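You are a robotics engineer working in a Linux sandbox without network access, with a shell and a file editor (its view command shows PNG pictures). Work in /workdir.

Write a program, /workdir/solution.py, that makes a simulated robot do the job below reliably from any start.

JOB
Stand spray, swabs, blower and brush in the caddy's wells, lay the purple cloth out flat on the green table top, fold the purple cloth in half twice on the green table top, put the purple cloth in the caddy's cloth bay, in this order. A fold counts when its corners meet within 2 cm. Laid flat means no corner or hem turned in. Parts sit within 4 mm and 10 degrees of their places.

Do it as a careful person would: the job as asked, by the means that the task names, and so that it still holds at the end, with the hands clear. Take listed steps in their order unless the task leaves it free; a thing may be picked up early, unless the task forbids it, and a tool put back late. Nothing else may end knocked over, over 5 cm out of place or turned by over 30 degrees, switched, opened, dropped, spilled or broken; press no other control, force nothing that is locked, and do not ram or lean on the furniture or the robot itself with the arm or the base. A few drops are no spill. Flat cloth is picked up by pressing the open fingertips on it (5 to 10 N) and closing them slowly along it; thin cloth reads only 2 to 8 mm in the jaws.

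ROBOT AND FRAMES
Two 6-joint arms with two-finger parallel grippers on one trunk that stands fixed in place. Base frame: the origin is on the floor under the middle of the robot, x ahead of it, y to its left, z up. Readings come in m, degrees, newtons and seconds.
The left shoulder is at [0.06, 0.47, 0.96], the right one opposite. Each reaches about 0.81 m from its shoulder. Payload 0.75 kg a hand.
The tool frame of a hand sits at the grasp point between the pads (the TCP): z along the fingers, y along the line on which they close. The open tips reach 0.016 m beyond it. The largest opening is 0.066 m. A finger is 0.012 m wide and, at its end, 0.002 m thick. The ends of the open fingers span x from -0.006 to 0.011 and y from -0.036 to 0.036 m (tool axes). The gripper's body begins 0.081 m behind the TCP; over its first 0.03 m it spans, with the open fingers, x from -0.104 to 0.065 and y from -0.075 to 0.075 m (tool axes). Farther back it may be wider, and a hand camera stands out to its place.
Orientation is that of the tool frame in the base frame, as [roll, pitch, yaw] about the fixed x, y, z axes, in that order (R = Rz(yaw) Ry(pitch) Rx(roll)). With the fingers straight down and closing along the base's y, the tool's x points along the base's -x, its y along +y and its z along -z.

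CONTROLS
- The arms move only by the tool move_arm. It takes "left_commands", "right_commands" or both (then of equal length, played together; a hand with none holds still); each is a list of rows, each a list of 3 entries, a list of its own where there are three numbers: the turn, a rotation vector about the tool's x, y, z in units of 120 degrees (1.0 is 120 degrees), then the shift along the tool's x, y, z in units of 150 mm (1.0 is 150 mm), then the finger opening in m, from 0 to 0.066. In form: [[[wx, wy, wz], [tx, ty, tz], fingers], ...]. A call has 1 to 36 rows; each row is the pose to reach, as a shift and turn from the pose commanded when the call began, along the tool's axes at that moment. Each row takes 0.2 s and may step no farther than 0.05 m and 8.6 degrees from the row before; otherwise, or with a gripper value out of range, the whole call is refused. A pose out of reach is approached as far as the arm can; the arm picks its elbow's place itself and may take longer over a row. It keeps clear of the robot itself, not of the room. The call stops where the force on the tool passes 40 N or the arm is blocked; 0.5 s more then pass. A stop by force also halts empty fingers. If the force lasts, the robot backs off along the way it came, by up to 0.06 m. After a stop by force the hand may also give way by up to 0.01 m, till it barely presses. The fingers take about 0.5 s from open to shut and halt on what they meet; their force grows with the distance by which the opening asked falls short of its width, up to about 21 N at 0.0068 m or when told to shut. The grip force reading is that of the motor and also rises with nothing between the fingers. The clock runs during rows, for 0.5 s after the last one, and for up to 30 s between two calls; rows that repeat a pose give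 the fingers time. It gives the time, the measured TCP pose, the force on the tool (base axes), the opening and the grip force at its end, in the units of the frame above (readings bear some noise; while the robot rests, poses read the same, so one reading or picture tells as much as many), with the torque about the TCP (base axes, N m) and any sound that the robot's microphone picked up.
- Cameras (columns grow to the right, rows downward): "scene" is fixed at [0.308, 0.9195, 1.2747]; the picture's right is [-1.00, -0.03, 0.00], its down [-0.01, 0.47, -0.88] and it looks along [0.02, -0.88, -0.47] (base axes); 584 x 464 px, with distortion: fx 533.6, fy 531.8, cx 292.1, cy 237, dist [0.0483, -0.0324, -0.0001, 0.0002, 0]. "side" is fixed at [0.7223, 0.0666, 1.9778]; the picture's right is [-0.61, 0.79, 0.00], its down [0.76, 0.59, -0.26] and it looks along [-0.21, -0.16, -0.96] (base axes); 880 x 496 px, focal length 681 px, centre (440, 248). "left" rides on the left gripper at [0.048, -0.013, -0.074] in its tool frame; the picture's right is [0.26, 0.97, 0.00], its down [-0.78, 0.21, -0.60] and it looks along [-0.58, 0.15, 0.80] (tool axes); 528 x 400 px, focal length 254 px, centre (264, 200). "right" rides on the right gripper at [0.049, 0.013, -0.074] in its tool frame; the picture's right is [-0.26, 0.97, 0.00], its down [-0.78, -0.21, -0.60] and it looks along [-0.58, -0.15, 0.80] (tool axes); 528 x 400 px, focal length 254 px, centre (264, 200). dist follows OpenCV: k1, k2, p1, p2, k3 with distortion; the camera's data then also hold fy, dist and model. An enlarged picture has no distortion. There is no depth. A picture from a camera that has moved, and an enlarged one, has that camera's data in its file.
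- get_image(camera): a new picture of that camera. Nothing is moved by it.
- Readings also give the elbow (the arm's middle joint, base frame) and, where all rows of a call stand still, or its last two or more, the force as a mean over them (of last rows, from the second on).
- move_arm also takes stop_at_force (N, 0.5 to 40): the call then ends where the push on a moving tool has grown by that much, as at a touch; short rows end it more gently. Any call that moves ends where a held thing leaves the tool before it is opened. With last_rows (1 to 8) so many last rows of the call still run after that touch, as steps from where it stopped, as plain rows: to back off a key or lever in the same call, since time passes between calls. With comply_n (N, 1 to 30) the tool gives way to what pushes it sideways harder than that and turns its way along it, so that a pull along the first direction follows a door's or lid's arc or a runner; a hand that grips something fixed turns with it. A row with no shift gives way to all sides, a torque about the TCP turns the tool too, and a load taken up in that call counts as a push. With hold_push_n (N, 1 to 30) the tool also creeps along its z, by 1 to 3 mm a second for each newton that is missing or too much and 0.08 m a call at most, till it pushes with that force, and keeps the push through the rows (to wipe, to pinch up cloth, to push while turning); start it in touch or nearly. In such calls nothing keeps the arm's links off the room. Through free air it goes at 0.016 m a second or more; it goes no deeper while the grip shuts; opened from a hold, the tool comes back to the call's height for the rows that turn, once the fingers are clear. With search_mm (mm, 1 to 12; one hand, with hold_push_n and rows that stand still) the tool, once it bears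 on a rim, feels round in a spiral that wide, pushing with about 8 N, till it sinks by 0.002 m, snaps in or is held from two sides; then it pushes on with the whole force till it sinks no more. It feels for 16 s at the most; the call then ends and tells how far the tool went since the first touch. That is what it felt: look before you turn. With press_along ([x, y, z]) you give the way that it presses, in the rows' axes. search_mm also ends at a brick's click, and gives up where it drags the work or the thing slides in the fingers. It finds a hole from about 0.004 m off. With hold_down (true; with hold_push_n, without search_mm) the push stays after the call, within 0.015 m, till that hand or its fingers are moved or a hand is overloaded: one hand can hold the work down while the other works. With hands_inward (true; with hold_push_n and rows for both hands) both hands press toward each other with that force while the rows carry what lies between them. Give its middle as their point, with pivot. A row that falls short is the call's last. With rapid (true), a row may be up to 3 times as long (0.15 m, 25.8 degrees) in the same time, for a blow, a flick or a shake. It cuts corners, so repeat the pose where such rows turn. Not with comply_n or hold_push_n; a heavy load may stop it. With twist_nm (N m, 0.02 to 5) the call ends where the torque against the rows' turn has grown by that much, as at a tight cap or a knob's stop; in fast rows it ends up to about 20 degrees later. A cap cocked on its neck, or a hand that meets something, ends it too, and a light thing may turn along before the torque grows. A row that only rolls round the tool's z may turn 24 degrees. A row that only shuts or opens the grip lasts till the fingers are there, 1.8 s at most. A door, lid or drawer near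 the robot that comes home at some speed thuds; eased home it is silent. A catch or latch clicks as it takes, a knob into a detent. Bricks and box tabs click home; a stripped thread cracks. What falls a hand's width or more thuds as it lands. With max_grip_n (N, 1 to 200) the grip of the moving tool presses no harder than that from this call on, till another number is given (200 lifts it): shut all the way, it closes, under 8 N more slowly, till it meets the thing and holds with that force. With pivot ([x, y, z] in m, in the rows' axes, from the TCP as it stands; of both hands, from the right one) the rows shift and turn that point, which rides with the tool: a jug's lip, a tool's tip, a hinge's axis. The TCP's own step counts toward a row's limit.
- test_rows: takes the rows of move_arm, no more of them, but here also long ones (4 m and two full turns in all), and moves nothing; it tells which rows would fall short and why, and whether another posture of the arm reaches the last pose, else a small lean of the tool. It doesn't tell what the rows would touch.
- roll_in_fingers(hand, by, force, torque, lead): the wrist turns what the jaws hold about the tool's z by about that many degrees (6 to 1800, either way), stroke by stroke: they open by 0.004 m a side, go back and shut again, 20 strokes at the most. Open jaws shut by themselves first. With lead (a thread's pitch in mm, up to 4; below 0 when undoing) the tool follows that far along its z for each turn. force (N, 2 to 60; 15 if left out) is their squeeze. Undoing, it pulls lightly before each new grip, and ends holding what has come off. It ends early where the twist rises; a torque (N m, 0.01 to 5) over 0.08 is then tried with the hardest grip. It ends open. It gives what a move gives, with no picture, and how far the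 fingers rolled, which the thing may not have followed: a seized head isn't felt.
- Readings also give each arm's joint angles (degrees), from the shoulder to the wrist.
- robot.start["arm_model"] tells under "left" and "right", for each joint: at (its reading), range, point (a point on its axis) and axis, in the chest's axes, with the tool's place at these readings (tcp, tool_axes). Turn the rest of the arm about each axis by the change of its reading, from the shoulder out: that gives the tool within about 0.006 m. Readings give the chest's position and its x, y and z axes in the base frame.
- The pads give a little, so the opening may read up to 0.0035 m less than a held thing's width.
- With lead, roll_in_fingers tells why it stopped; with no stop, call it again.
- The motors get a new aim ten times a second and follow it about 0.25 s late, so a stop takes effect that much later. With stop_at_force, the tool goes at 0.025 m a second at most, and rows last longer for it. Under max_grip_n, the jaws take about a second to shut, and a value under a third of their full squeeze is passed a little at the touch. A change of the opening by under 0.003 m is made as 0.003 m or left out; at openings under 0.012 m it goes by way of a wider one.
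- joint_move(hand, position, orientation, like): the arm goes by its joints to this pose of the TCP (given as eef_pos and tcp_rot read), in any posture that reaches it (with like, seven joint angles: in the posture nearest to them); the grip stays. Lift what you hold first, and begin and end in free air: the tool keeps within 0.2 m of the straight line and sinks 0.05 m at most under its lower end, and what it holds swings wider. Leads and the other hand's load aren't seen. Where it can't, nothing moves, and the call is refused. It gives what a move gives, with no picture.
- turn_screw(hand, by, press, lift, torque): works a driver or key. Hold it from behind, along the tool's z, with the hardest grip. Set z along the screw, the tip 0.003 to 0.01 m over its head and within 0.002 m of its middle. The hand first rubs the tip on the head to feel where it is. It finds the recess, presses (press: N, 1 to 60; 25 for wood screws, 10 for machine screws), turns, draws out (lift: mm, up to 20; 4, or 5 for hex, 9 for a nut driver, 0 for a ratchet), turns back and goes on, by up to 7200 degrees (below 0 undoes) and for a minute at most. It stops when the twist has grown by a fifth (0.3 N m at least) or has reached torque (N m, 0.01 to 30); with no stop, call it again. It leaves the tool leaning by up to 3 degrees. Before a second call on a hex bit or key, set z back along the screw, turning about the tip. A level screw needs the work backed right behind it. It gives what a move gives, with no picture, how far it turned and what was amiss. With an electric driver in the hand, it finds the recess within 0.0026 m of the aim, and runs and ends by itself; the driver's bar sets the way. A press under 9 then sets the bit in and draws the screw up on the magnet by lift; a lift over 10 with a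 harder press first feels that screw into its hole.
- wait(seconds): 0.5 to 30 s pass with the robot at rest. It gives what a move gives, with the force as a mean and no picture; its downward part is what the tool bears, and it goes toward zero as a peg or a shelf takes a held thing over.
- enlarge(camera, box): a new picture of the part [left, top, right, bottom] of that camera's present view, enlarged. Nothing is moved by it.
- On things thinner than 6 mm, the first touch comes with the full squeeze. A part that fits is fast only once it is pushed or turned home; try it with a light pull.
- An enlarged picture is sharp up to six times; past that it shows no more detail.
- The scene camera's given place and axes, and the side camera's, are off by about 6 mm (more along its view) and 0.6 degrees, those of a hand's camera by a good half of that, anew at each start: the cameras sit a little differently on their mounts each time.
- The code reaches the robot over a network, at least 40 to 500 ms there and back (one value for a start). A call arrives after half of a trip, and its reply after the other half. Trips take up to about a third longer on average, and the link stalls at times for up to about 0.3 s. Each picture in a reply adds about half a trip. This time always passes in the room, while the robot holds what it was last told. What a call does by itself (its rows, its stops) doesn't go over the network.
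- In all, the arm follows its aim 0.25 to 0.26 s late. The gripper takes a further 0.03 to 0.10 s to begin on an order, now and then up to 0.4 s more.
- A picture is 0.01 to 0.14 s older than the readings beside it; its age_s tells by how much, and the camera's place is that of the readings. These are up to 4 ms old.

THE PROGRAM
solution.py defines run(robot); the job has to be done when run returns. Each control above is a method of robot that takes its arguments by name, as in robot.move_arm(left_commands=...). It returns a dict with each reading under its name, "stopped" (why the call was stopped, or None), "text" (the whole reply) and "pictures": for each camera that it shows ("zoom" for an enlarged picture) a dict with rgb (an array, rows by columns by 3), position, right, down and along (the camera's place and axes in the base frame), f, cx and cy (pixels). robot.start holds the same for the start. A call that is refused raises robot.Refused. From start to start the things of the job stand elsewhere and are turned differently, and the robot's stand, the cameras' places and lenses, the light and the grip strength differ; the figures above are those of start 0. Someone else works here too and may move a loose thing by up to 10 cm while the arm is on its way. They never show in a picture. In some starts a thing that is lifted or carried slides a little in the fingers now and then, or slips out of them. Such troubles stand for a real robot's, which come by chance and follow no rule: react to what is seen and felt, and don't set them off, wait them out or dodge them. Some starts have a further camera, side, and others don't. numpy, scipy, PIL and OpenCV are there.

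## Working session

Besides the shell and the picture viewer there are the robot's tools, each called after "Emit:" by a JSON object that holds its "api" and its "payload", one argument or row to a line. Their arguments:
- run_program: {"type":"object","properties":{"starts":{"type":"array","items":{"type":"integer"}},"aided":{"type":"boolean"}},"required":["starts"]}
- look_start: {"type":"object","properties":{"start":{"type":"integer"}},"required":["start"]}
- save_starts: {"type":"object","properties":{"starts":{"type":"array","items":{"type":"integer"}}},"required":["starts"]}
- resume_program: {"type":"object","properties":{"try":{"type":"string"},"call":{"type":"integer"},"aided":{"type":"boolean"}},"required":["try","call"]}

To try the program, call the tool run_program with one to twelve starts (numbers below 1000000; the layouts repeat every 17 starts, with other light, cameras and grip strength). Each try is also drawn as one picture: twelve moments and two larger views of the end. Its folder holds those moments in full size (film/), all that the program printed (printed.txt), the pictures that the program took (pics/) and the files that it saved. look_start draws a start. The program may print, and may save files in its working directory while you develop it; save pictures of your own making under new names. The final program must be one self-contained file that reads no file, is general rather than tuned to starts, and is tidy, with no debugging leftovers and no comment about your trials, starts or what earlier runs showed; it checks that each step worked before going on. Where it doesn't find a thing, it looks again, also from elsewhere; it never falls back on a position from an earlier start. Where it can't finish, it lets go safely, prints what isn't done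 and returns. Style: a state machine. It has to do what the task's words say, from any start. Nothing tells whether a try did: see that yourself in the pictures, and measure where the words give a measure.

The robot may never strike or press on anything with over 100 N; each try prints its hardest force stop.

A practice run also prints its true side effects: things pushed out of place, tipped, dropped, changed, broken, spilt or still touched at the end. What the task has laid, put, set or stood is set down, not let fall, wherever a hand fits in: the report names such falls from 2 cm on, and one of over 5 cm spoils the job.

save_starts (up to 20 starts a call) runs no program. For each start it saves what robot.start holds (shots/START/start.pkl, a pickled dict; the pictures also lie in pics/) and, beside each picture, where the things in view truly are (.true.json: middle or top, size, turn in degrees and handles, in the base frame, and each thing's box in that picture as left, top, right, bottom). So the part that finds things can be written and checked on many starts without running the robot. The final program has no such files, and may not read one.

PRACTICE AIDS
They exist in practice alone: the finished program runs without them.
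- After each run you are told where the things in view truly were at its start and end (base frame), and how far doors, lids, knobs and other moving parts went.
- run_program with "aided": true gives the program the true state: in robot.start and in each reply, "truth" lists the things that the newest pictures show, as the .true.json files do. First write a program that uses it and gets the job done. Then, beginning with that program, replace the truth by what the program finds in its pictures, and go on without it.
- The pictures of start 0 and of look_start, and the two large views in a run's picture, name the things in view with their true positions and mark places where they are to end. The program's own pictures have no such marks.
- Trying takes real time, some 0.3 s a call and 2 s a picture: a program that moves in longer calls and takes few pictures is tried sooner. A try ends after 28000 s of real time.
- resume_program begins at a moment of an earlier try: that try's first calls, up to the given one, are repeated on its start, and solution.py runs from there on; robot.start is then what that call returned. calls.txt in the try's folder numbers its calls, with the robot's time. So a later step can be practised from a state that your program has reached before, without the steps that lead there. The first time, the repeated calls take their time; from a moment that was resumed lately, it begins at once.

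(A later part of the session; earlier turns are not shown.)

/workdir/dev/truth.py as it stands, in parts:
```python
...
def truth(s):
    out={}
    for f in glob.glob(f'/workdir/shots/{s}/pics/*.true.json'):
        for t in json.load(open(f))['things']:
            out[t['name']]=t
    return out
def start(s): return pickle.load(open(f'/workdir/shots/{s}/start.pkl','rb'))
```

View /workdir/dev/m_scene.png

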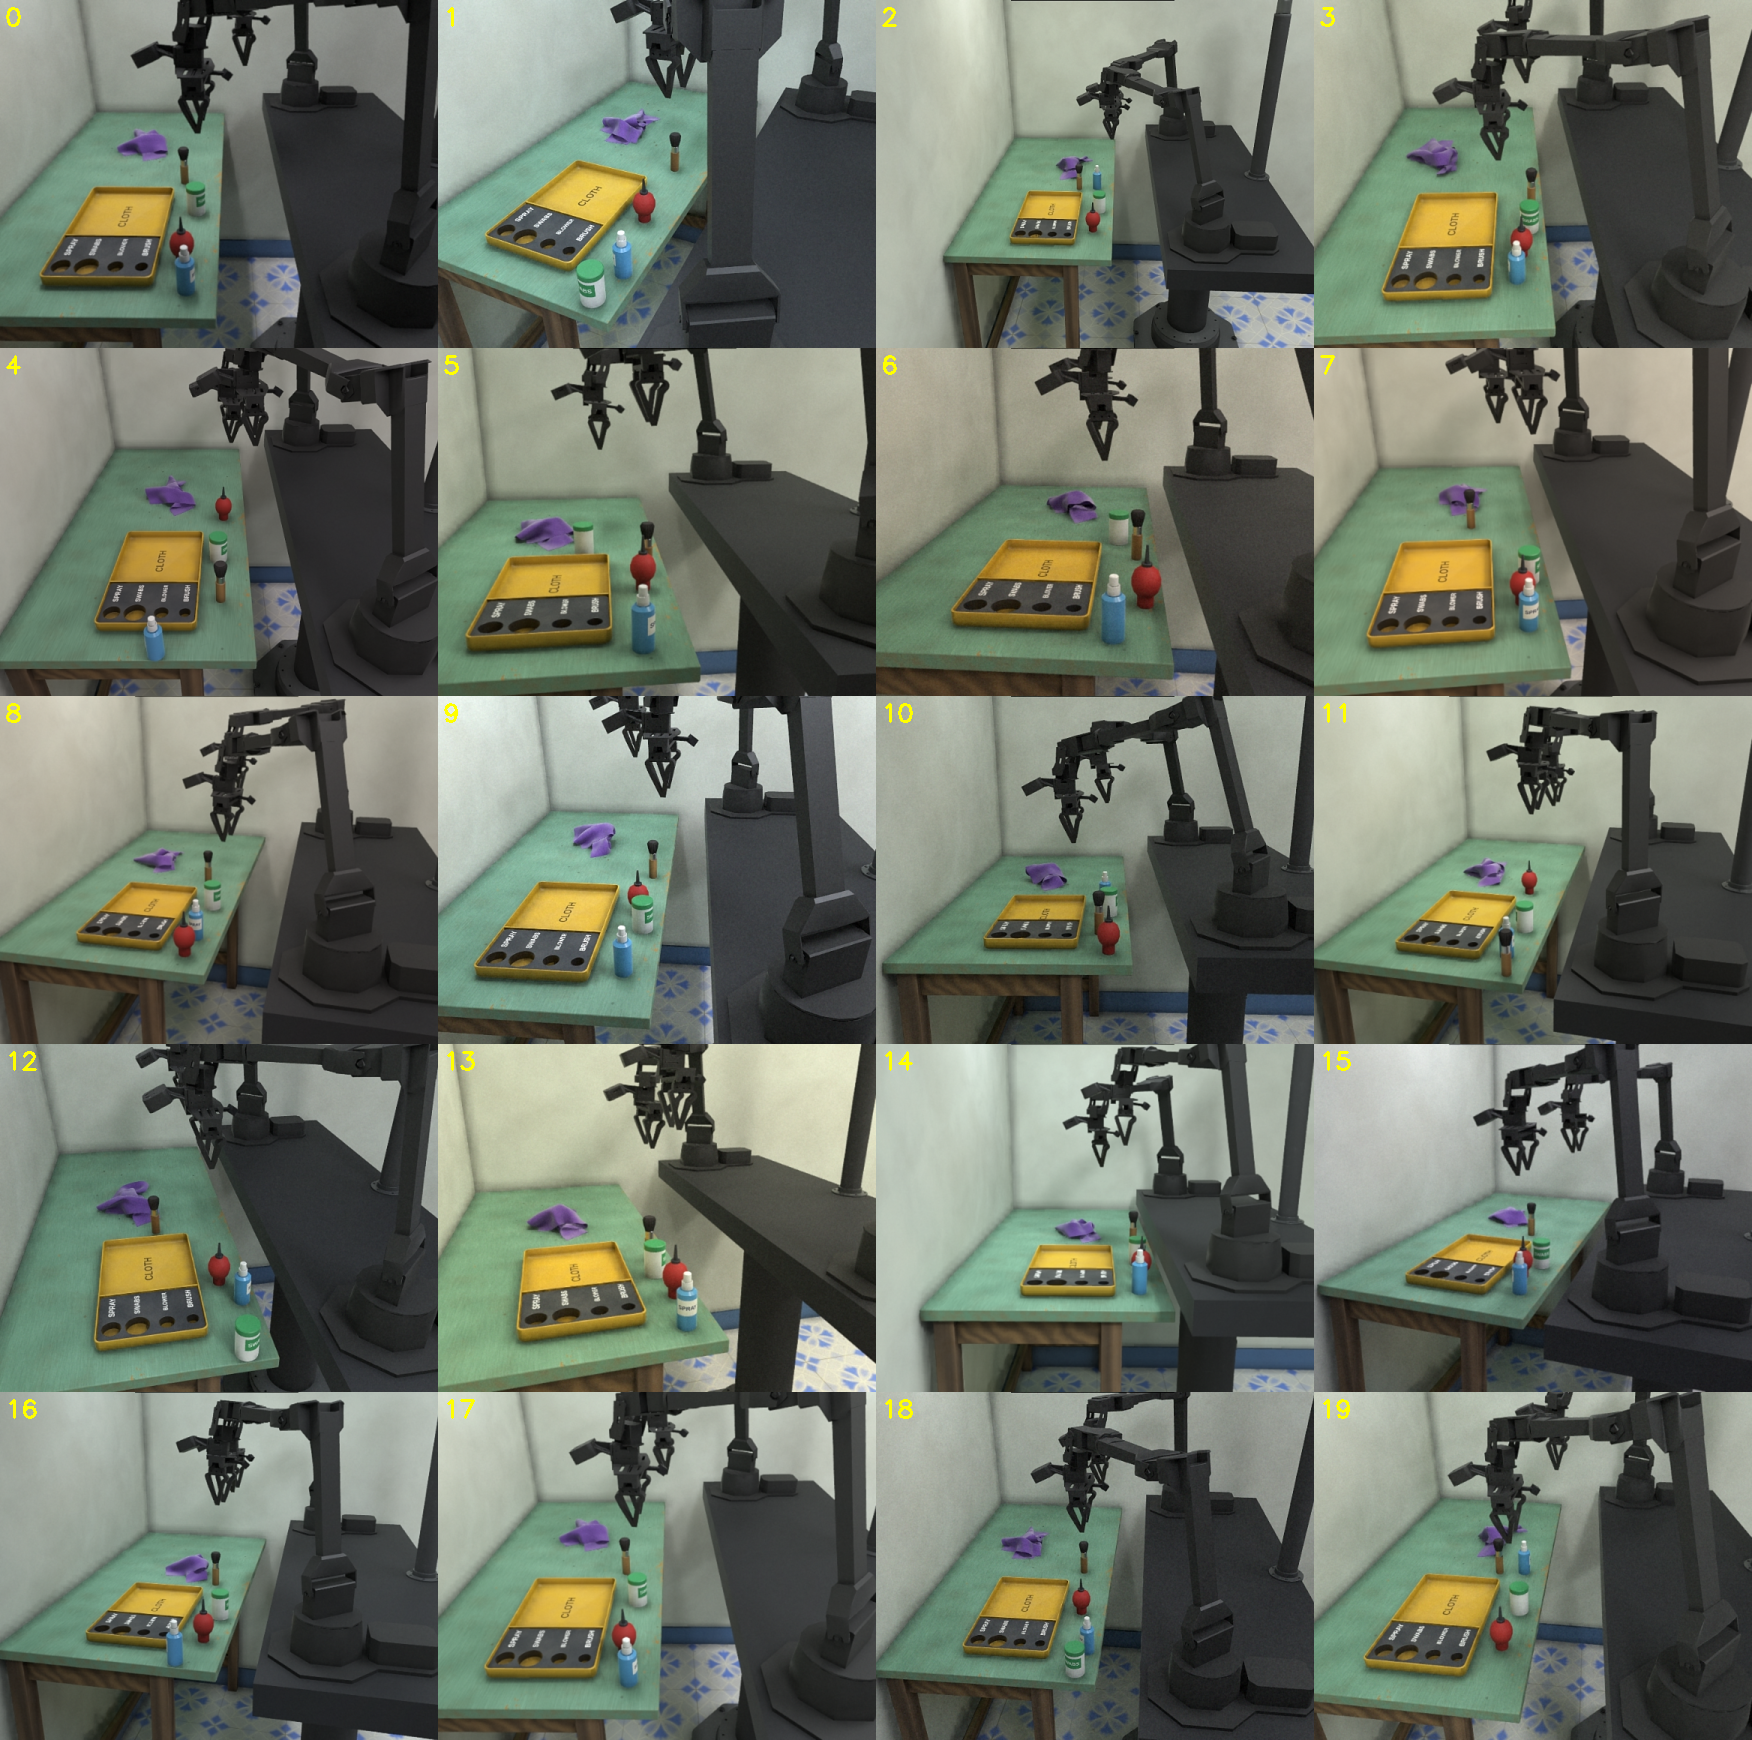

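View /workdir/dev/m_side.png

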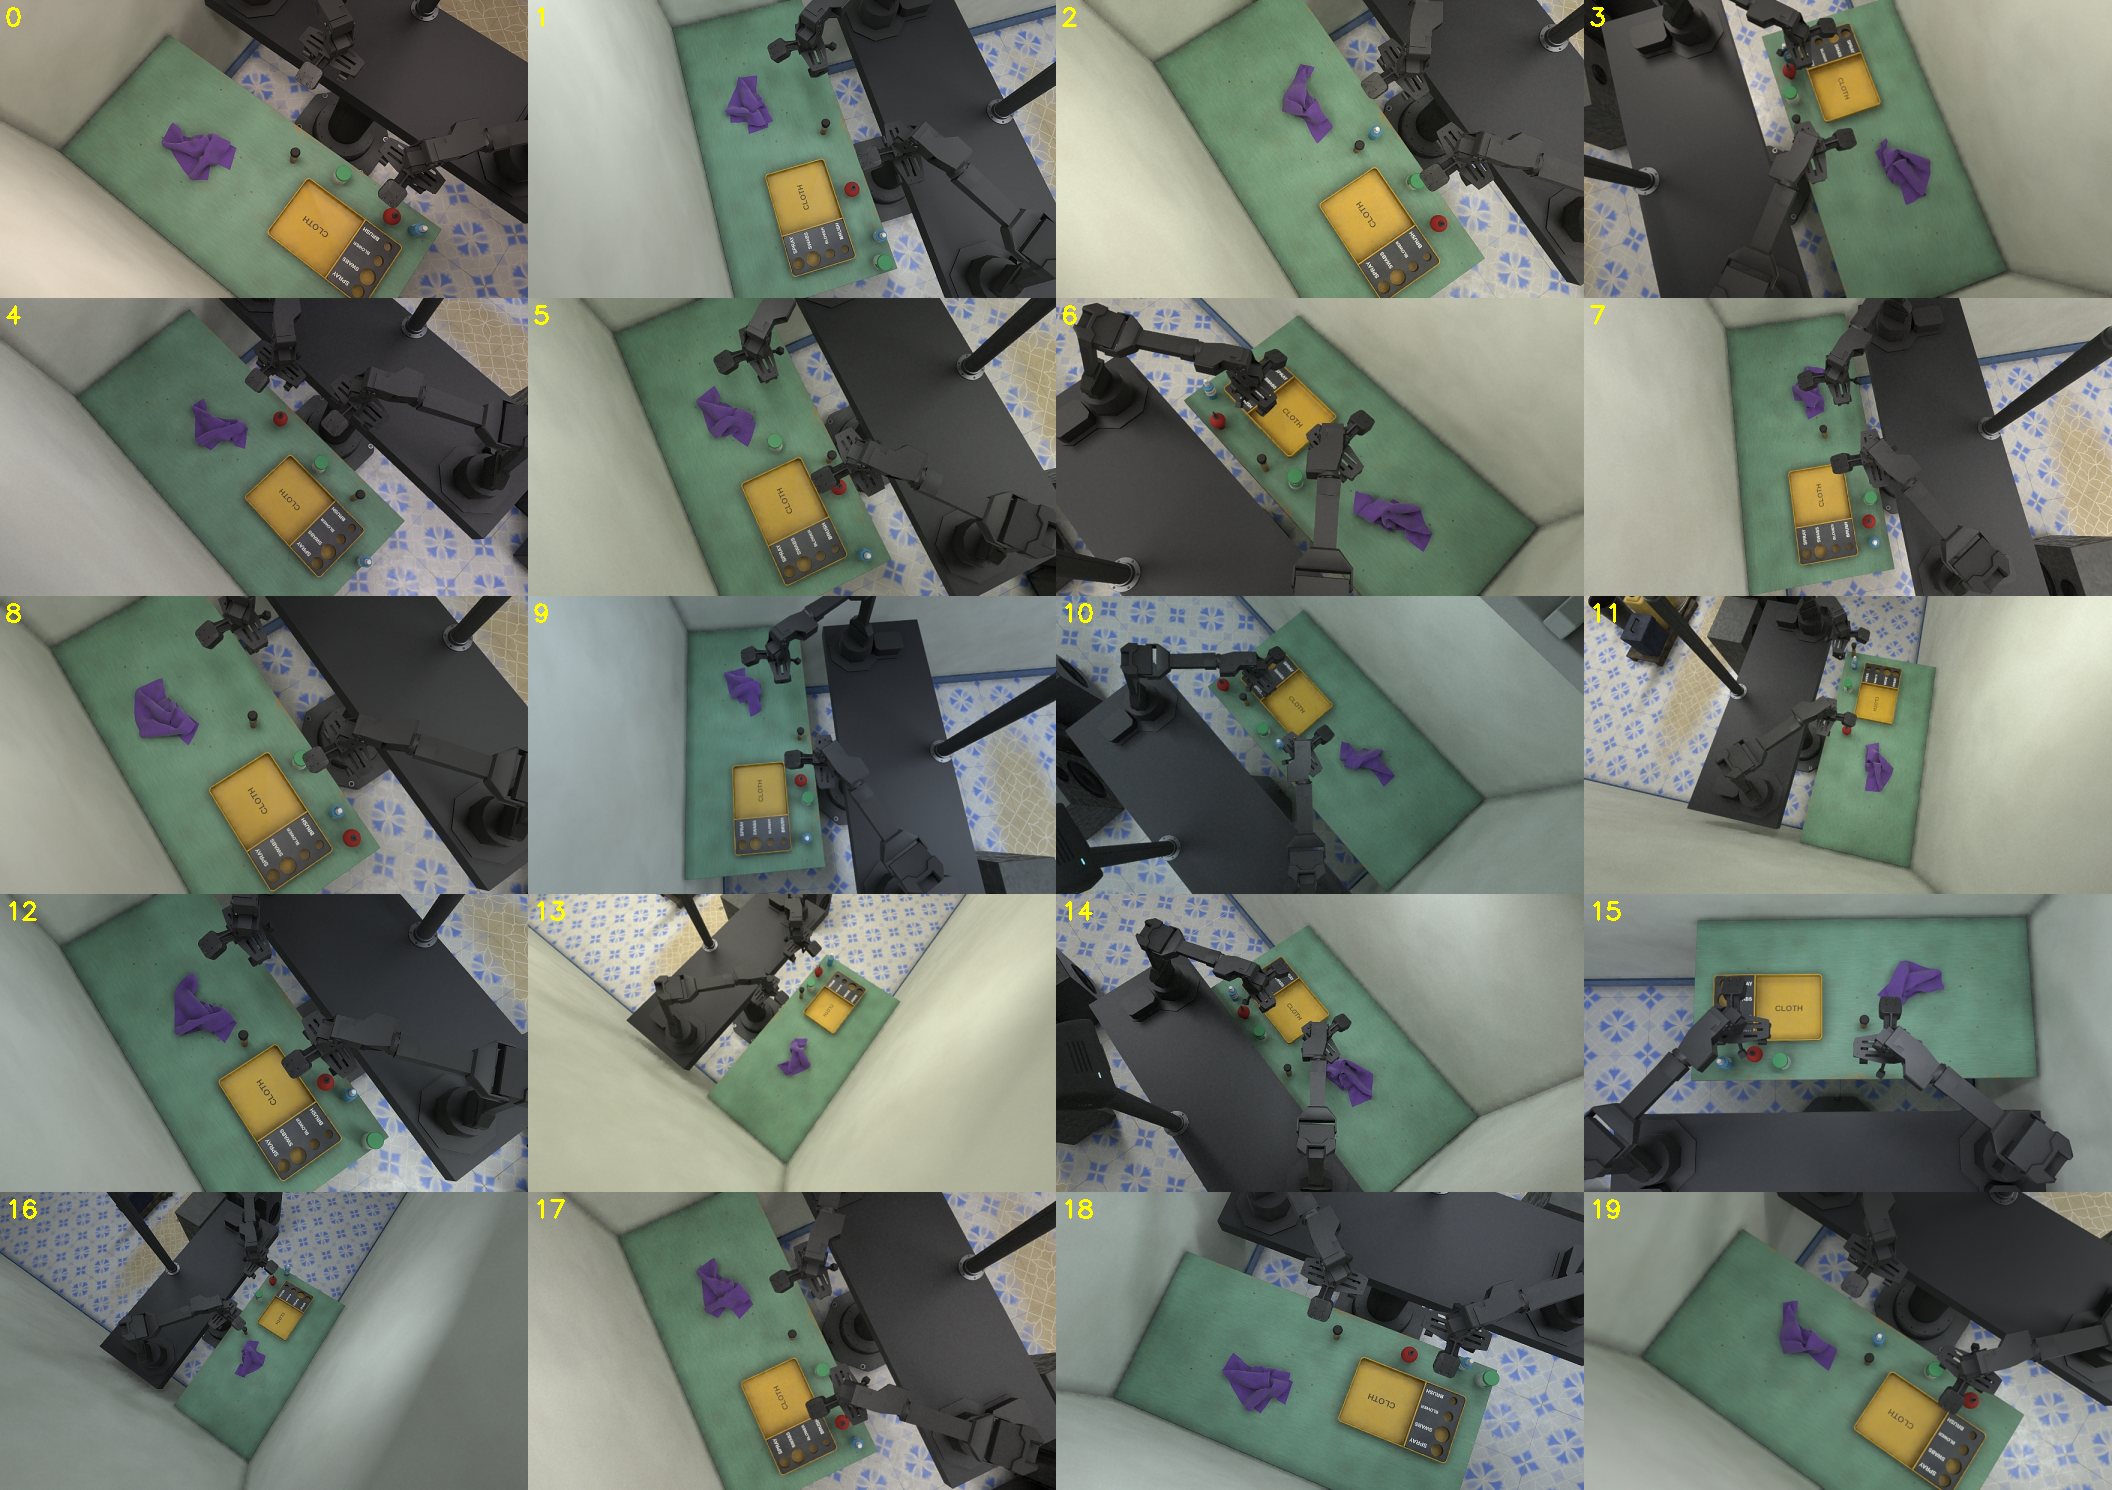

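Emit:
{"api": "save_starts", "payload": {
  "starts": [20,21,22,23,24,25,26,27,28,29,30,31,32,33,1001,2002,30003,400004,500005,987654]
}}

```text
shots/20: start.pkl, pics/000_scene.true.json, pics/000_right.true.json, pics/000_left.true.json, pics/000_side.true.json
shots/21: start.pkl, pics/000_scene.true.json, pics/000_right.true.json, pics/000_left.true.json, pics/000_side.true.json
shots/22: start.pkl, pics/000_scene.true.json, pics/000_right.true.json, pics/000_left.true.json, pics/000_side.true.json
shots/23: start.pkl, pics/000_scene.true.json, pics/000_right.true.json, pics/000_left.true.json, pics/000_side.true.json
shots/24: start.pkl, pics/000_scene.true.json, pics/000_right.true.json, pics/000_left.true.json, pics/000_side.true.json
shots/25: start.pkl, pics/000_scene.true.json, pics/000_right.true.json, pics/000_left.true.json, pics/000_side.true.json
shots/26: start.pkl, pics/000_scene.true.json, pics/000_right.true.json, pics/000_left.true.json, pics/000_side.true.json
shots/27: start.pkl, pics/000_scene.true.json, pics/000_right.true.json, pics/000_left.true.json, pics/000_side.true.json
shots/28: start.pkl, pics/000_scene.true.json, pics/000_right.true.json, pics/000_left.true.json, pics/000_side.true.json
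shots/29: start.pkl, pics/000_scene.true.json, pics/000_right.true.json, pics/000_left.true.json, pics/000_side.true.json
shots/30: start.pkl, pics/000_scene.true.json, pics/000_right.true.json, pics/000_left.true.json, pics/000_side.true.json
shots/31: start.pkl, pics/000_scene.true.json, pics/000_right.true.json, pics/000_left.true.json, pics/000_side.true.json
shots/32: start.pkl, pics/000_scene.true.json, pics/000_right.true.json, pics/000_left.true.json, pics/000_side.true.json
shots/33: start.pkl, pics/000_scene.true.json, pics/000_right.true.json, pics/000_left.true.json, pics/000_side.true.json
shots/1001: start.pkl, pics/000_scene.true.json, pics/000_right.true.json, pics/000_left.true.json, pics/000_side.true.json
shots/2002: start.pkl, pics/000_scene.true.json, pics/000_right.true.json, pics/000_left.true.json, pics/000_side.true.json
shots/30003: start.pkl, pics/000_scene.true.json, pics/000_right.true.json, pics/000_left.true.json, pics/000_side.true.json
shots/400004: start.pkl, pics/000_scene.true.json, pics/000_right.true.json, pics/000_left.true.json, pics/000_side.true.json
shots/500005: start.pkl, pics/000_scene.true.json, pics/000_right.true.json, pics/000_left.true.json, pics/000_side.true.json
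shots/987654: start.pkl, pics/000_scene.true.json, pics/000_right.true.json, pics/000_left.true.json, pics/000_side.true.json
```

```bash
cd /workdir; cat > solution.py <<'E'
import numpy as np, pickle, time
from scipy.spatial.transform import Rotation as Rot
LOG=[]
def pose(r,h):
    return np.array(r[h+'_eef_pos']), Rot.from_euler('xyz',r[h+'_tcp_rot'],degrees=True).as_matrix()
def down(yaw=0,tilt=0):
    return Rot.from_euler('z',yaw,degrees=True).as_matrix()@Rot.from_euler('y',-tilt,degrees=True).as_matrix()@np.diag([-1.,1,-1])
def run(robot):
    st={'r':robot.start}
    def move(h,p,R,g=0.066,**k):
        p0,R0=pose(st['r'],h)
        d=R0.T@(np.array(p)-p0); w=Rot.from_matrix(R0.T@R).as_rotvec(degrees=True)
        n=int(max(1,np.ceil(np.linalg.norm(d)/0.04),np.ceil(np.linalg.norm(w)/8)))
        rows=[[list(w*(i+1)/n/120),list(d*(i+1)/n/0.15),g] for i in range(n)]
        t=time.time()
        r=robot.move_arm(**{h+'_commands':rows},**k); st['r']=r
        print('move',h,np.round(p,3),'->',r[h+'_eef_pos'],r[h+'_tcp_rot'],r['stopped'],r[h+'_ft_force'],r['time_s'],list(r['pictures']),round(time.time()-t,2))
        LOG.append(r)
        return r
    def pic(c):
        t=time.time(); r=robot.get_image(camera=c); print('pic',round(time.time()-t,2),r['time_s'] if 'time_s' in r else None); LOG.append(r); return r
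    r=move('left',[0.45,0.25,0.95],down(0))
    print(r['text']); print({k:v for k,v in r.items() if k not in('text','pictures')})
    move('left',[0.45,0.25,0.95],down(0))
    r=pic('left'); print(r['text']); print(r.keys())
    move('left',[0.50,0.30,0.88],down(0))
    move('left',[0.50,0.30,0.88],down(0))
    pic('left')
    t=time.time(); r=robot.enlarge(camera='left',box=[132,50,396,250]); print('enl',time.time()-t,r['text']); LOG.append(r)
    print({k:v for k,v in r['pictures']['zoom'].items() if k!='rgb'}, r['pictures']['zoom']['rgb'].shape)
    move('right',[0.45,-0.29,0.98],down(0))
    move('right',[0.45,-0.29,0.98],down(0))
    pic('right')
    r=robot.enlarge(camera='right',box=[132,100,396,300]); LOG.append(r)
    r=robot.enlarge(camera='scene',box=[140,150,240,230]); LOG.append(r)
    print({k:v for k,v in r['pictures']['zoom'].items() if k!='rgb'}, r['pictures']['zoom']['rgb'].shape)
    r=robot.enlarge(camera='scene',box=[40,230,290,410]); LOG.append(r)
    r=robot.enlarge(camera='side',box=[430,240,730,496]); LOG.append(r)
    r=robot.test_rows(left_commands=[[[0,0,0],[0,-4,0],0.066]]); print(r['text']); print(r.keys())
    pickle.dump(LOG,open('log.pkl','wb'))
E
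```

```text
(no output)
```

Emit:
{"api": "run_program", "payload": {
  "starts": [0],
  "aided": true
}}

```text
start 0: the program ran to its end; ended at 11 s after 15 calls; force stops 0; side effects: none; picture: runs/003_start0/film.png
truly, at the start (base frame, m): blue spray bottle middle [0.382, 0.364, 0.79], turned -73.0 degrees; white swab pot middle [0.383, 0.099, 0.777], turned -103.0 degrees; red dust blower middle [0.397, 0.283, 0.794], turned -102.0 degrees; dusting brush middle [0.426, -0.048, 0.793], turned -92.0 degrees; purple cloth middle [0.571, -0.291, 0.756], its own corners [[0.569, -0.184, 0.741], [0.54, -0.268, 0.741], [0.559, -0.428, 0.741], [0.637, -0.219, 0.741]], 25% lying open; green table top top [0.587, -0.108, 0.74], turned 90.0 degrees; caddy's cloth bay top [0.55, 0.126, 0.744], turned -90.0 degrees; yellow cleaning caddy middle [0.55, 0.19, 0.753], turned -90.0 degrees
truly, at the end (base frame, m): blue spray bottle middle [0.382, 0.364, 0.79], turned -73.0 degrees; white swab pot middle [0.383, 0.099, 0.777], turned -103.0 degrees; red dust blower middle [0.397, 0.283, 0.794], turned -102.0 degrees; dusting brush middle [0.426, -0.048, 0.793], turned -92.0 degrees; purple cloth middle [0.571, -0.291, 0.756], its own corners [[0.569, -0.184, 0.741], [0.54, -0.268, 0.741], [0.559, -0.428, 0.741], [0.637, -0.219, 0.741]], 25% lying open; green table top top [0.587, -0.108, 0.74], turned 90.0 degrees; caddy's cloth bay top [0.55, 0.126, 0.744], turned -90.0 degrees; yellow cleaning caddy middle [0.55, 0.19, 0.753], turned -90.0 degrees
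074], 'yaw': -103.0, 'tilt': 0, 'foot_top_z': [0.74, 0.814]}, {'name': 'red dust blower', 'centre': [0.397, 0.283, 0.794], 'size': [0.049, 0.047, 0.108], 'yaw': -102.0, 'tilt': 0, 'foot_top_z': [0.74, 0.848]}, {'name': 'dusting brush', 'centre': [0.426, -0.048, 0.793], 'size': [0.029, 0.028, 0.106], 'yaw': -92.0, 'tilt': 0, 'foot_top_z': [0.74, 0.846]}, {'name': 'purple cloth', 'centre': [0.571, -0.291, 0.756], 'corners': [[0.502, -0.213, 0.742], [0.559, -0.428, 0.741], [0.636, -0.4, 0.761], [0.569, -0.184, 0.741]], 'top_z': 0.798, 'own_corners': [[0.569, -0.184, 0.741], [0.54, -0.268, 0.741], [0.559, -0.428, 0.741], [0.637, -0.219, 0.741]], 'lies_open': 0.25}, {'name': 'green table top', 'top': [0.587, -0.108, 0.74], 'size': [1.056, 0.503], 'yaw': 90.0}, {'name': "caddy's cloth bay", 'top': [0.55, 0.126, 0.744], 'size': [0.202, 0.202], 'yaw': -90.0}, {'name': 'yellow cleaning caddy', 'centre': [0.55, 0.19, 0.753], 'size': [0.34, 0.21, 0.026], 'yaw': -90.0, 'tilt': 0, 'foot_top_z': [0.74, 0.766]}]}
move left [0.45 0.25 0.95] -> [0.4503, 0.2503, 0.9503] [180.0, -0.2, -179.9] None [-6.6, 3.7, 0.2] 2.2 [] 1.01
pic 1.07 None
taken
dict_keys(['stopped', 'text', 'taken', 'truth', 'pictures'])
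move left [0.5  0.3  0.88] -> [0.5014, 0.2978, 0.8802] [-179.7, 0.2, -179.9] None [-4.6, 1.5, 1.1] 3.9 [] 1.44
move left [0.5  0.3  0.88] -> [0.5012, 0.298, 0.8798] [-179.8, 0.1, 179.7] None [-7.1, 2.9, 0.1] 4.8 [] 1.12
pic 1.07 None
enl 0.9390566349029541 2.00 times; it has an f, cx and cy of its own
{'position': array([0.4518, 0.2855, 0.9537]), 'right': array([-0.252 ,  0.9677, -0.0026]), 'down': array([0.7765, 0.2037, 0.5963]), 'along': array([ 0.5776,  0.1482, -0.8028]), 'f': 508.2, 'cx': 264.0, 'cy': 300.0, 'age_s': 0.103} (400, 528, 3)
move right [ 0.45 -0.29  0.98] -> [0.448, -0.2946, 0.9808] [179.9, -0.6, 179.9] None [-6.8, -3.4, -0.5] 7.8 [] 1.79
move right [ 0.45 -0.29  0.98] -> [0.45, -0.2887, 0.9788] [179.8, -0.3, -180.0] None [-6.4, -3.6, -1.2] 8.8 [] 1.19
pic 0.94 None
{'position': array([0.308 , 0.9195, 1.2747]), 'right': array([-0.9996, -0.0268,  0.    ]), 'down': array([-0.0126,  0.4694, -0.8829]), 'along': array([ 0.0237, -0.8826, -0.4696]), 'f': 3076.2, 'cx': 878.7, 'cy': 502.2, 'age_s': 0.075} (462, 584, 3)
left hand would fall short: row 1 (row 1: joint 2 at its end (1 is at the shoulder); short by 0.375 m and 0.0 degrees; no clear posture reaches the last pose from here)
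dict_keys(['stopped', 'text', 'left hand would fall short', 'truth', 'pictures'])
```

```bash
cd /workdir; ls runs/003_start0 runs/003_start0/pics; head -c 2500 runs/003_start0/printed.txt; echo; cat runs/003_start0/calls.txt | cut -c1-200
```

```text
runs/003_start0:
calls.txt
film
film.png
log.pkl
pics
printed.txt
solution.py

runs/003_start0/pics:
000_left.json
000_left.png
000_right.json
000_right.png
000_scene.json
000_scene.png
000_side.json
000_side.png
003_left.json
003_left.png
006_left.json
006_left.png
008_zoom.json
008_zoom.png
011_right.json
011_right.png
012_zoom.json
012_zoom.png
013_zoom.json
013_zoom.png
014_zoom.json
014_zoom.png
015_zoom.json
015_zoom.png
move left [0.45 0.25 0.95] -> [0.4486, 0.2513, 0.9513] [179.9, -0.2, -179.8] None [-7.7, 3.5, -0.9] 1.3 [] 1.61
time_s: 1.3
left_eef_pos: [0.4486, 0.2513, 0.9513]
left_tcp_rot: [179.9, -0.2, -179.8]
left_ft_force: [-7.7, 3.5, -0.9]
left_ft_torque: [0.16, 0.16, -0.01]
left_gripper_width: 0.0659
left_finger_force: 0.0
left_joint angles: [29.3, 19.3, 0.0, 84.6, 0.1, 76.4, 29.4]
left_elbow: [0.1961, 0.3941, 1.2229]
right_eef_pos: [0.2749, -0.0884, 1.0733]
right_tcp_rot: [-179.4, -0.4, -179.6]
right_ft_force: [-1.4, -3.0, -1.4]
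right_ft_torque: [0.1, -0.06, 0.03]
right_gripper_width: 0.0659
right_finger_force: 0.1
right_joint angles: [60.6, 16.8, 0.0, 65.0, 0.1, 99.1, 60.2]
right_elbow: [0.131, -0.345, 1.2301]
left joints allow a turn about the tool's z of: [200.0, -140.0]
chest position: [-0.0001, -0.0, 0.9601]
chest axes: [[1.0, 0.0, 0.0], [0.0, 1.0, 0.0], [0.0, 0.0, 1.0]]
{'stopped': None, 'time_s': 1.3, 'left_eef_pos': [0.4486, 0.2513, 0.9513], 'left_tcp_rot': [179.9, -0.2, -179.8], 'left_ft_force': [-7.7, 3.5, -0.9], 'left_ft_torque': [0.16, 0.16, -0.01], 'left_gripper_width': 0.0659, 'left_finger_force': 0.0, 'left_joint angles': [29.3, 19.3, 0.0, 84.6, 0.1, 76.4, 29.4], 'left_elbow': [0.1961, 0.3941, 1.2229], 'right_eef_pos': [0.2749, -0.0884, 1.0733], 'right_tcp_rot': [-179.4, -0.4, -179.6], 'right_ft_force': [-1.4, -3.0, -1.4], 'right_ft_torque': [0.1, -0.06, 0.03], 'right_gripper_width': 0.0659, 'right_finger_force': 0.1, 'right_joint angles': [60.6, 16.8, 0.0, 65.0, 0.1, 99.1, 60.2], 'right_elbow': [0.131, -0.345, 1.2301], "left joints allow a turn about the tool's z of": [200.0, -140.0], 'chest position': [-0.0001, -0.0, 0.9601], 'chest axes': [[1.0, 0.0, 0.0], [0.0, 1.0, 0.0], [0.0, 0.0, 1.0]], 'truth': [{'name': 'blue spray bottle', 'centre': [0.382, 0.364, 0.79], 'size': [0.034, 0.034, 0.1], 'yaw': -73.0, 'tilt': 0, 'foot_top_z': [0.74, 0.84]}, {'name': 'white swab pot', 'centre': [0.383, 0.099, 0.777], 'size': [0.046, 0.046, 0.074], 'yaw': -103.0, 'tilt': 0, 'foot_top_z': [0.74, 0.814]}, {'name': 'red dust blower', 'centre': [0.397, 0.283, 0.794], 'size': [0.049, 0.047, 0.108], 'yaw': -102.0, 'tilt': 0, 'foot_top_z': [0.74, 0.848]}, {'name': 'dusting brush', 'centre': [0.426, -0.048, 0.793], 'size': [0.029, 0.028, 0.106], 'yaw': -92.0, 'tilt': 0, 'foot_top_z': [0.74, 0.846]}, {'name':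 'purple cloth', 'centre': [0.571, -0.291, 0.756], 'corners': [[0.502, -0.213, 0.742], [0.559, -0.428, 0.741], [0.636, -0.4, 0.761], [0.569, -0.184, 0.741]], 'top_z
1 1.3 s move_arm
2 2.2 s move_arm
3 2.4 s get_image
4 3.9 s move_arm
5 4.8 s move_arm
6 5.0 s get_image
7 5.3 s enlarge
8 7.8 s move_arm
9 8.8 s move_arm
10 9.0 s get_image
11 9.3 s enlarge
12 9.6 s enlarge
13 10.0 s enlarge
14 10.3 s enlarge
15 10.7 s test_rows
```

View /workdir/runs/003_start0/film.png

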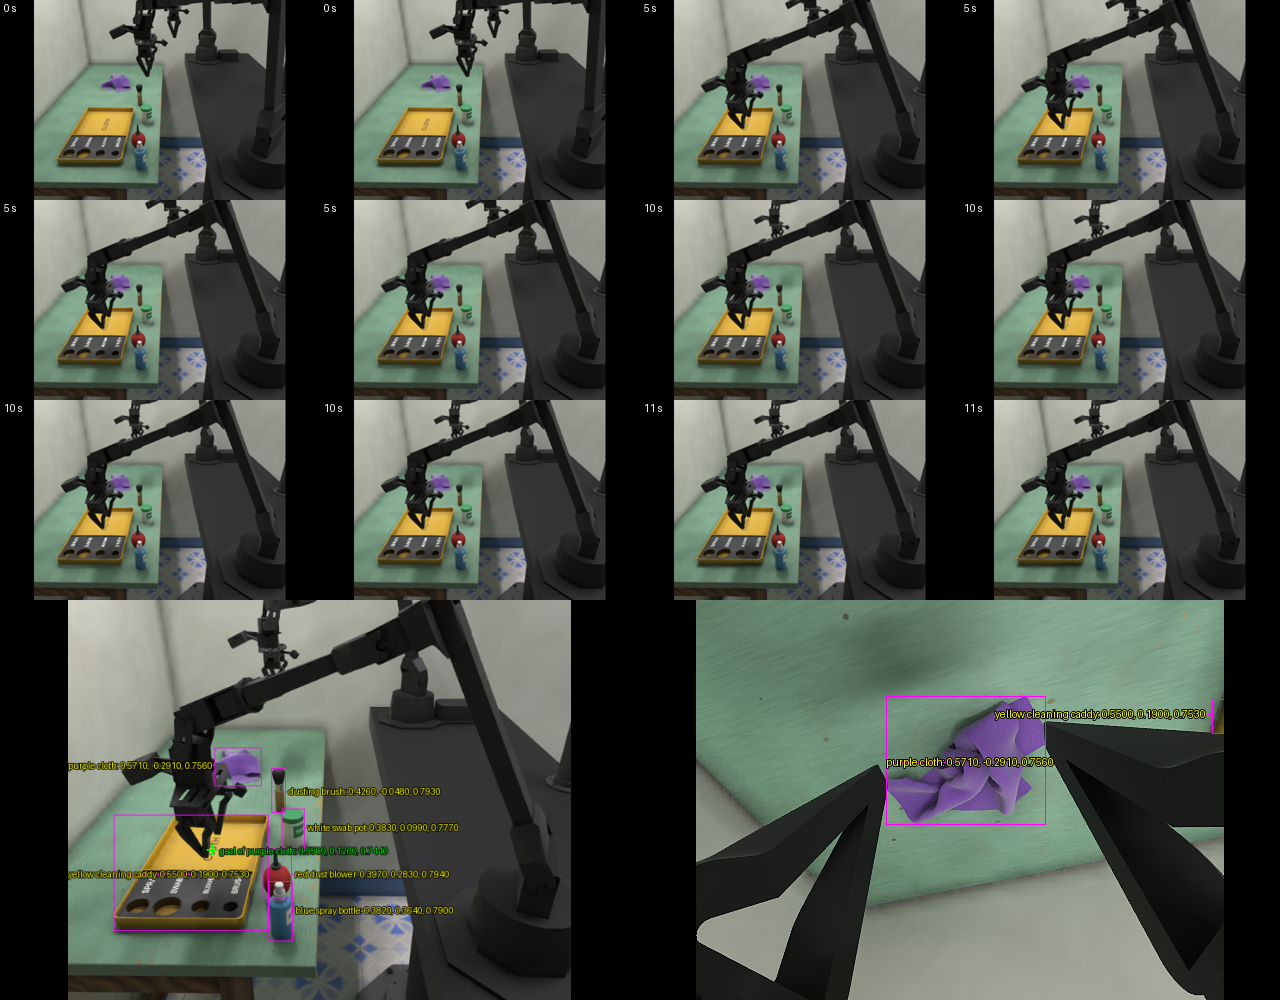

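```bash
cd /workdir; cat > dev/mont.py <<'E'
import sys,cv2,numpy as np,os
# usage: mont.py out cols scale files...
out,cols,sc=sys.argv[1],int(sys.argv[2]),float(sys.argv[3])
ims=[]
for f in sys.argv[4:]:
    im=cv2.imread(f); im=cv2.resize(im,None,fx=sc,fy=sc,interpolation=cv2.INTER_AREA if sc<1 else cv2.INTER_CUBIC)
    cv2.putText(im,os.path.basename(f)[:-4],(3,14),0,0.45,(0,255,255),1); ims.append(im)
H=max(i.shape[0] for i in ims);W=max(i.shape[1] for i in ims)
ims=[cv2.copyMakeBorder(i,0,H-i.shape[0],0,W-i.shape[1],0) for i in ims]
while len(ims)%cols: ims.append(np.zeros_like(ims[0]))
cv2.imwrite(out,np.vstack([np.hstack(ims[i:i+cols]) for i in range(0,len(ims),cols)]))
E
P=runs/003_start0/pics; python3 dev/mont.py dev/m.png 3 1 $P/003_left.png $P/006_left.png $P/008_zoom.png $P/012_zoom.png $P/013_zoom.png $P/014_zoom.png $P/015_zoom.png
```

```text
(no output)
```

View /workdir/dev/m.png

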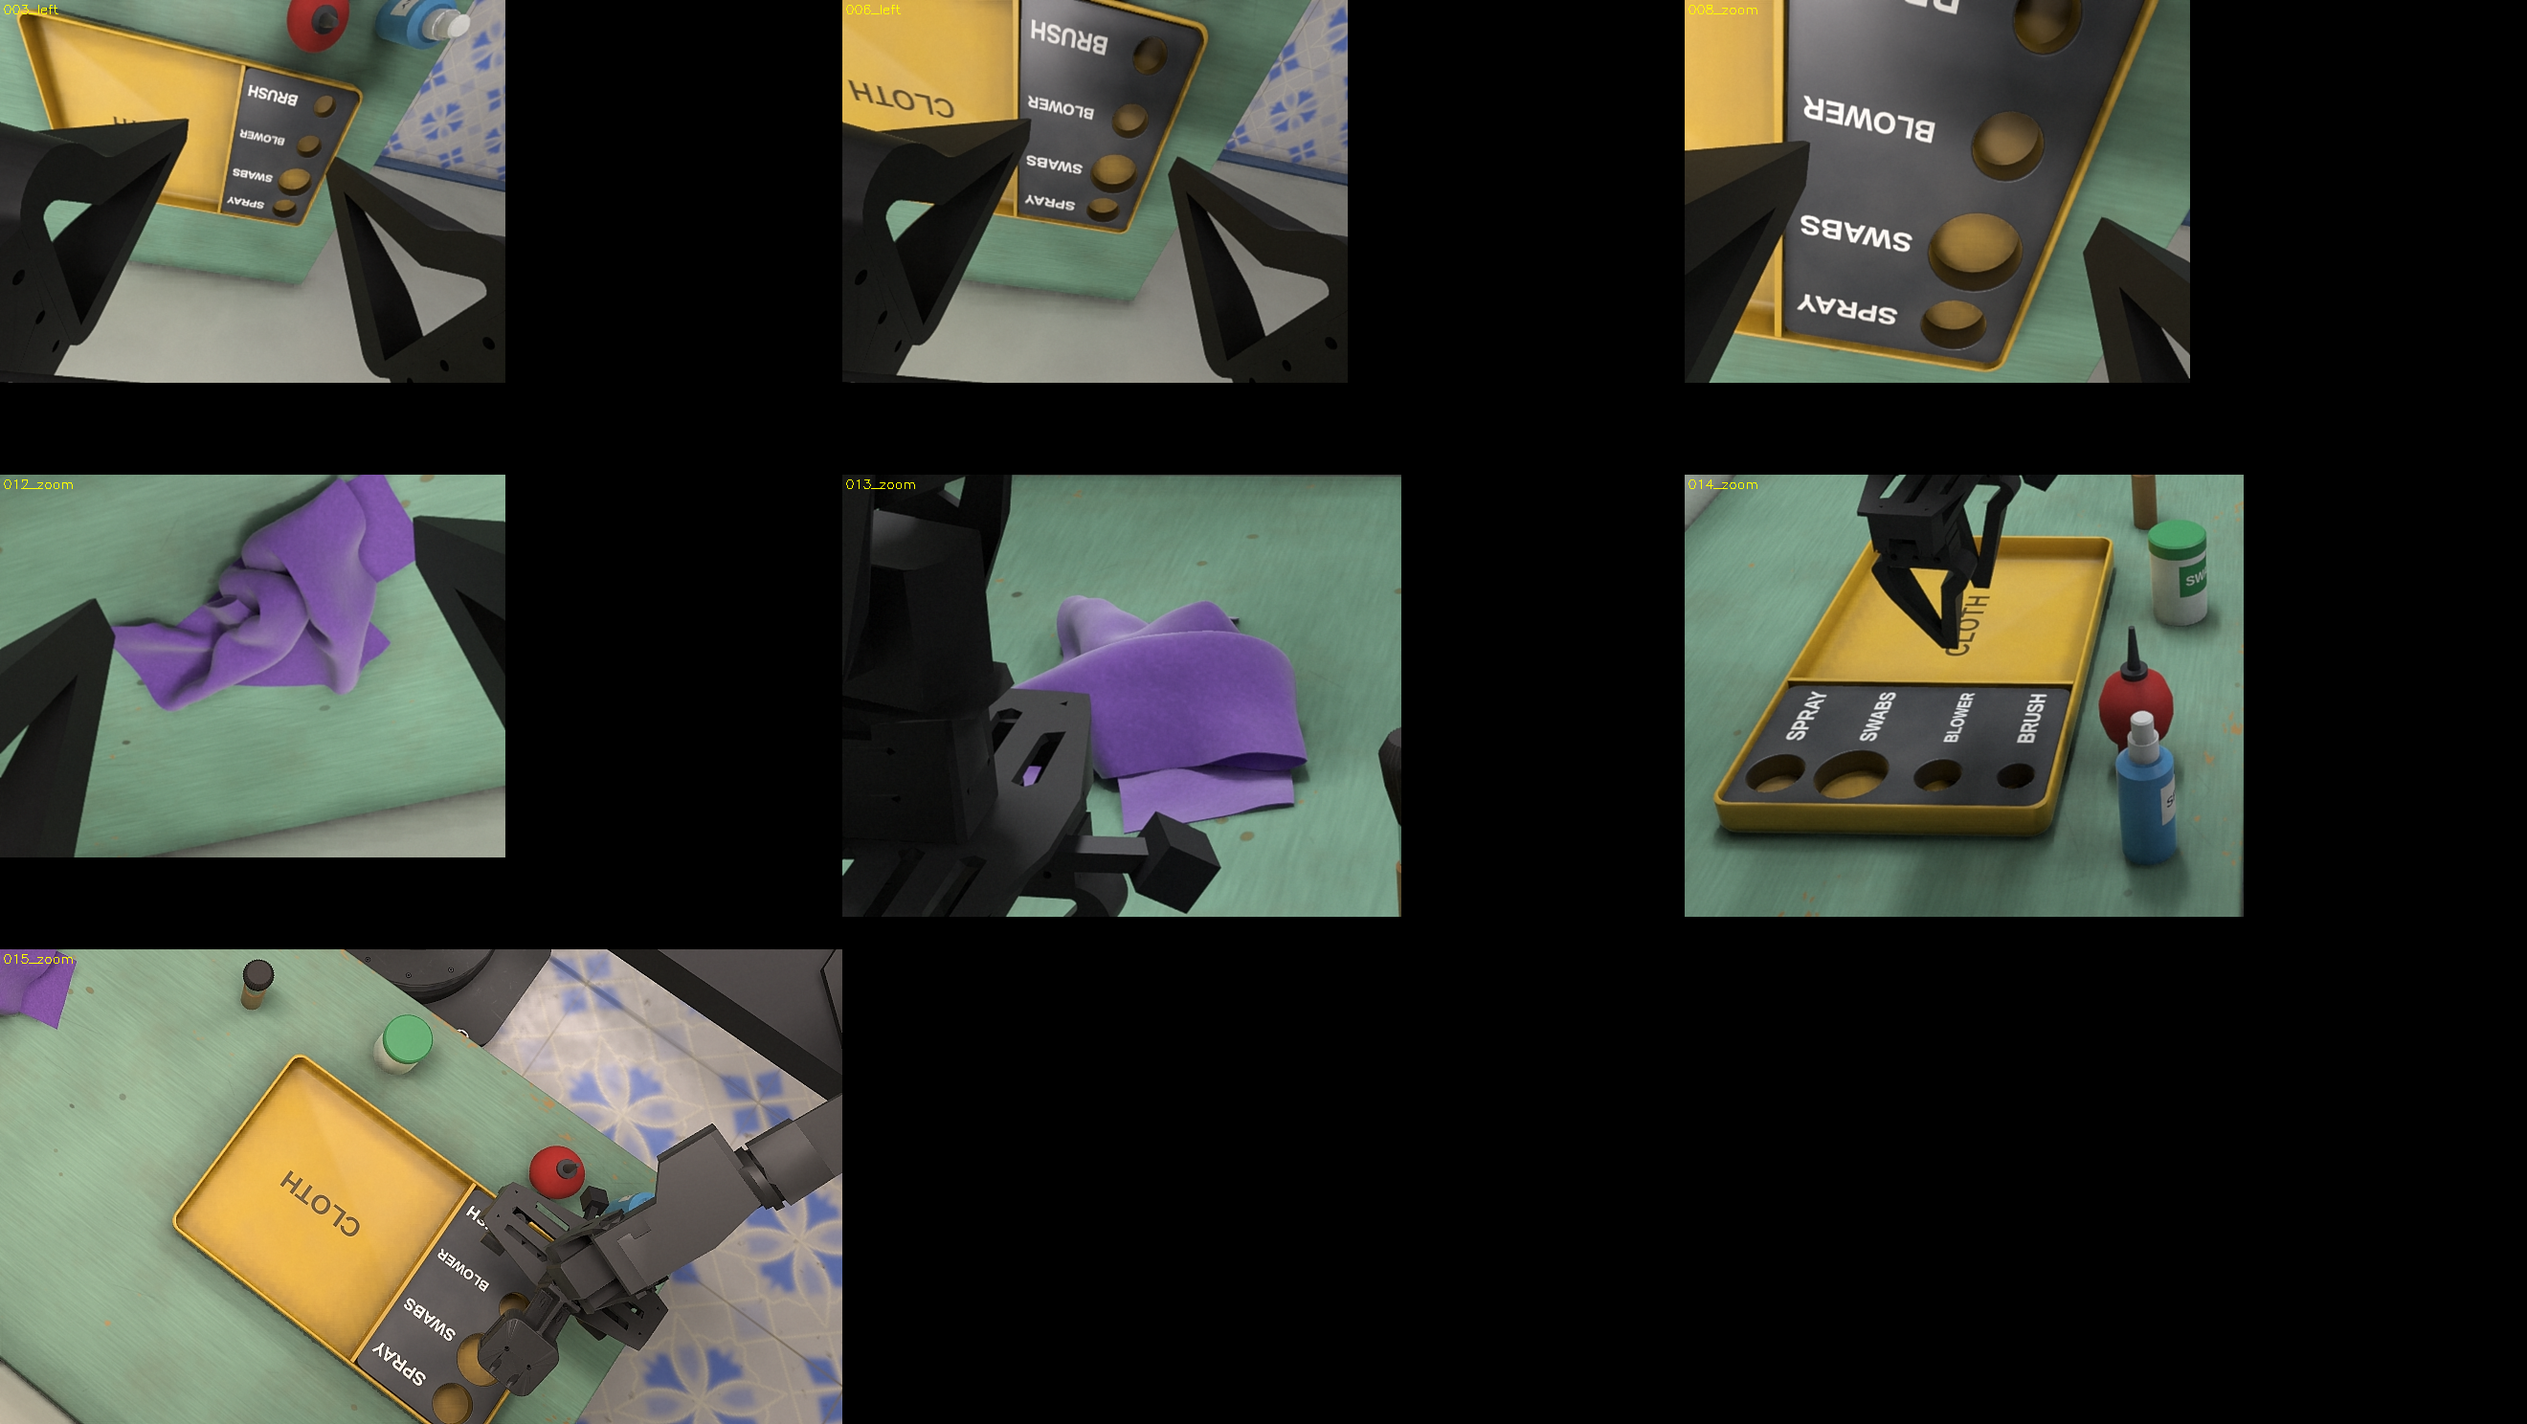

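```bash
cd /workdir; cat > dev/explib.py <<'E'
import numpy as np, pickle, time
from scipy.spatial.transform import Rotation as Rot
LOG=[]
SH={'left':np.array([0.06,0.47,0.96]),'right':np.array([0.06,-0.47,0.96])}
def pose(r,h):
    return np.array(r[h+'_eef_pos']), Rot.from_euler('xyz',r[h+'_tcp_rot'],degrees=True).as_matrix()
def rz(a): return Rot.from_euler('z',a,degrees=True).as_matrix()
def down(yaw=0,tilt=0,roll=0):
    return rz(yaw)@Rot.from_euler('y',-tilt,degrees=True).as_matrix()@rz(roll)@np.diag([-1.,1,-1])
class Ex:
    def __init__(s,robot):
        s.robot=robot; s.r=robot.start; s.g={h:s.r[h+'_gripper_width'] for h in SH}; s.truth={}
        s.note(s.r)
    def note(s,r):
        for t in r.get('truth',[]): s.truth[t['name']]=t
    def move(s,h,p,R,g=None,step=0.04,quiet=False,**k):
        if g is None: g=s.g[h]
        s.g[h]=g
        p0,R0=pose(s.r,h)
        d=R0.T@(np.array(p)-p0); w=Rot.from_matrix(R0.T@R).as_rotvec(degrees=True)
        n=int(max(1,np.ceil(np.linalg.norm(d)/step),np.ceil(np.linalg.norm(w)/8)))
        n=min(n,36)
        rows=[[list(w*(i+1)/n/120),list(d*(i+1)/n/0.15),g] for i in range(n)]
        r=s.robot.move_arm(**{h+'_commands':rows},**k); s.r=r; s.note(r)
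        if not quiet: print('move',h,np.round(p,3),'->',r[h+'_eef_pos'],r[h+'_tcp_rot'],r['stopped'],r[h+'_ft_force'],r[h+'_gripper_width'],r['time_s'])
        return r
    def pic(s,c,box=None,tag=None):
        r=s.robot.get_image(camera=c) if box is None else s.robot.enlarge(camera=c,box=box)
        s.note(r)
        LOG.append(dict(cam=c,pic=r['pictures'][c if box is None else 'zoom'],r={k:v for k,v in s.r.items() if k not in('pictures','text')},tag=tag,truth=dict(s.truth)))
        return LOG[-1]['pic']
    def zoom(s,c,pts,margin=10,tag=None):
        p=s.robot.start['pictures'][c] if c in s.robot.start.get('pictures',{}) else s.fixed[c]
        d=np.array(pts)-p['position']; z=d@p['along']; u=p['cx']+p['f']*(d@p['right'])/z; v=p['cy']+p['f']*(d@p['down'])/z
        H,W=p['rgb'].shape[:2]
        return s.pic(c,[int(max(0,u.min()-margin)),int(max(0,v.min()-margin)),int(min(W,u.max()+margin)),int(min(H,v.max()+margin))],tag)
    def save(s): pickle.dump(LOG,open('log.pkl','wb'))
E
cat dev/explib.py > solution.py; cat >> solution.py <<'E'
def run(robot):
    e=Ex(robot); T=e.truth
    c=np.array(T['yellow cleaning caddy']['centre'])
    e.move('left',[0.25,0.6,1.08],down(0),quiet=True); e.move('right',[0.25,-0.5,1.08],down(0),quiet=True)
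    box=lambda c,s:[np.array(c)+np.array([a,b,d])*s for a in(-.5,.5) for b in(-.5,.5) for d in(-.5,.5)]
    e.zoom('side',box(c,[0.21,0.34,0.03]),tag='caddy'); e.zoom('side',box(c+[0,0.105,0],[0.21,0.13,0.03]),tag='caddy')
    e.zoom('scene',box(c,[0.21,0.34,0.03]),tag='caddy')
    for n in ['blue spray bottle','white swab pot','red dust blower','dusting brush']:
        e.zoom('scene',box(T[n]['centre'],[0.05,0.05,0.11]),5,tag=n)
    rng=np.random.default_rng(1)
    for h in ('left','right'):
        for i in range(24):
            while True:
                tgt=c+[0,0.07 if h=='left' else 0.0,0]
                yaw=rng.uniform(-90,40) if h=='left' else rng.uniform(10,110)
                tilt=rng.uniform(-20,35)
                R=down(yaw,tilt,rng.uniform(-20,20))
                look=R@np.array([-0.35,0,0.93]); dist=rng.uniform(0.15,0.4)
                p=tgt-look*dist+rng.normal(0,0.02,3)
                w=p-0.2*R[:,2]
                if p[2]>0.91 and p[2]<1.1 and 0.25<np.linalg.norm(w-SH[h])<0.58 and p[0]>0.27 and p[0]<c[0]+0.1: break
            e.move(h,p,R,quiet=True); e.pic(h,tag='cal')
        e.move(h,[0.25,0.6 if h=='left' else -0.5,1.08],down(0),quiet=True)
    e.save()
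E
```

```text
(no output)
```

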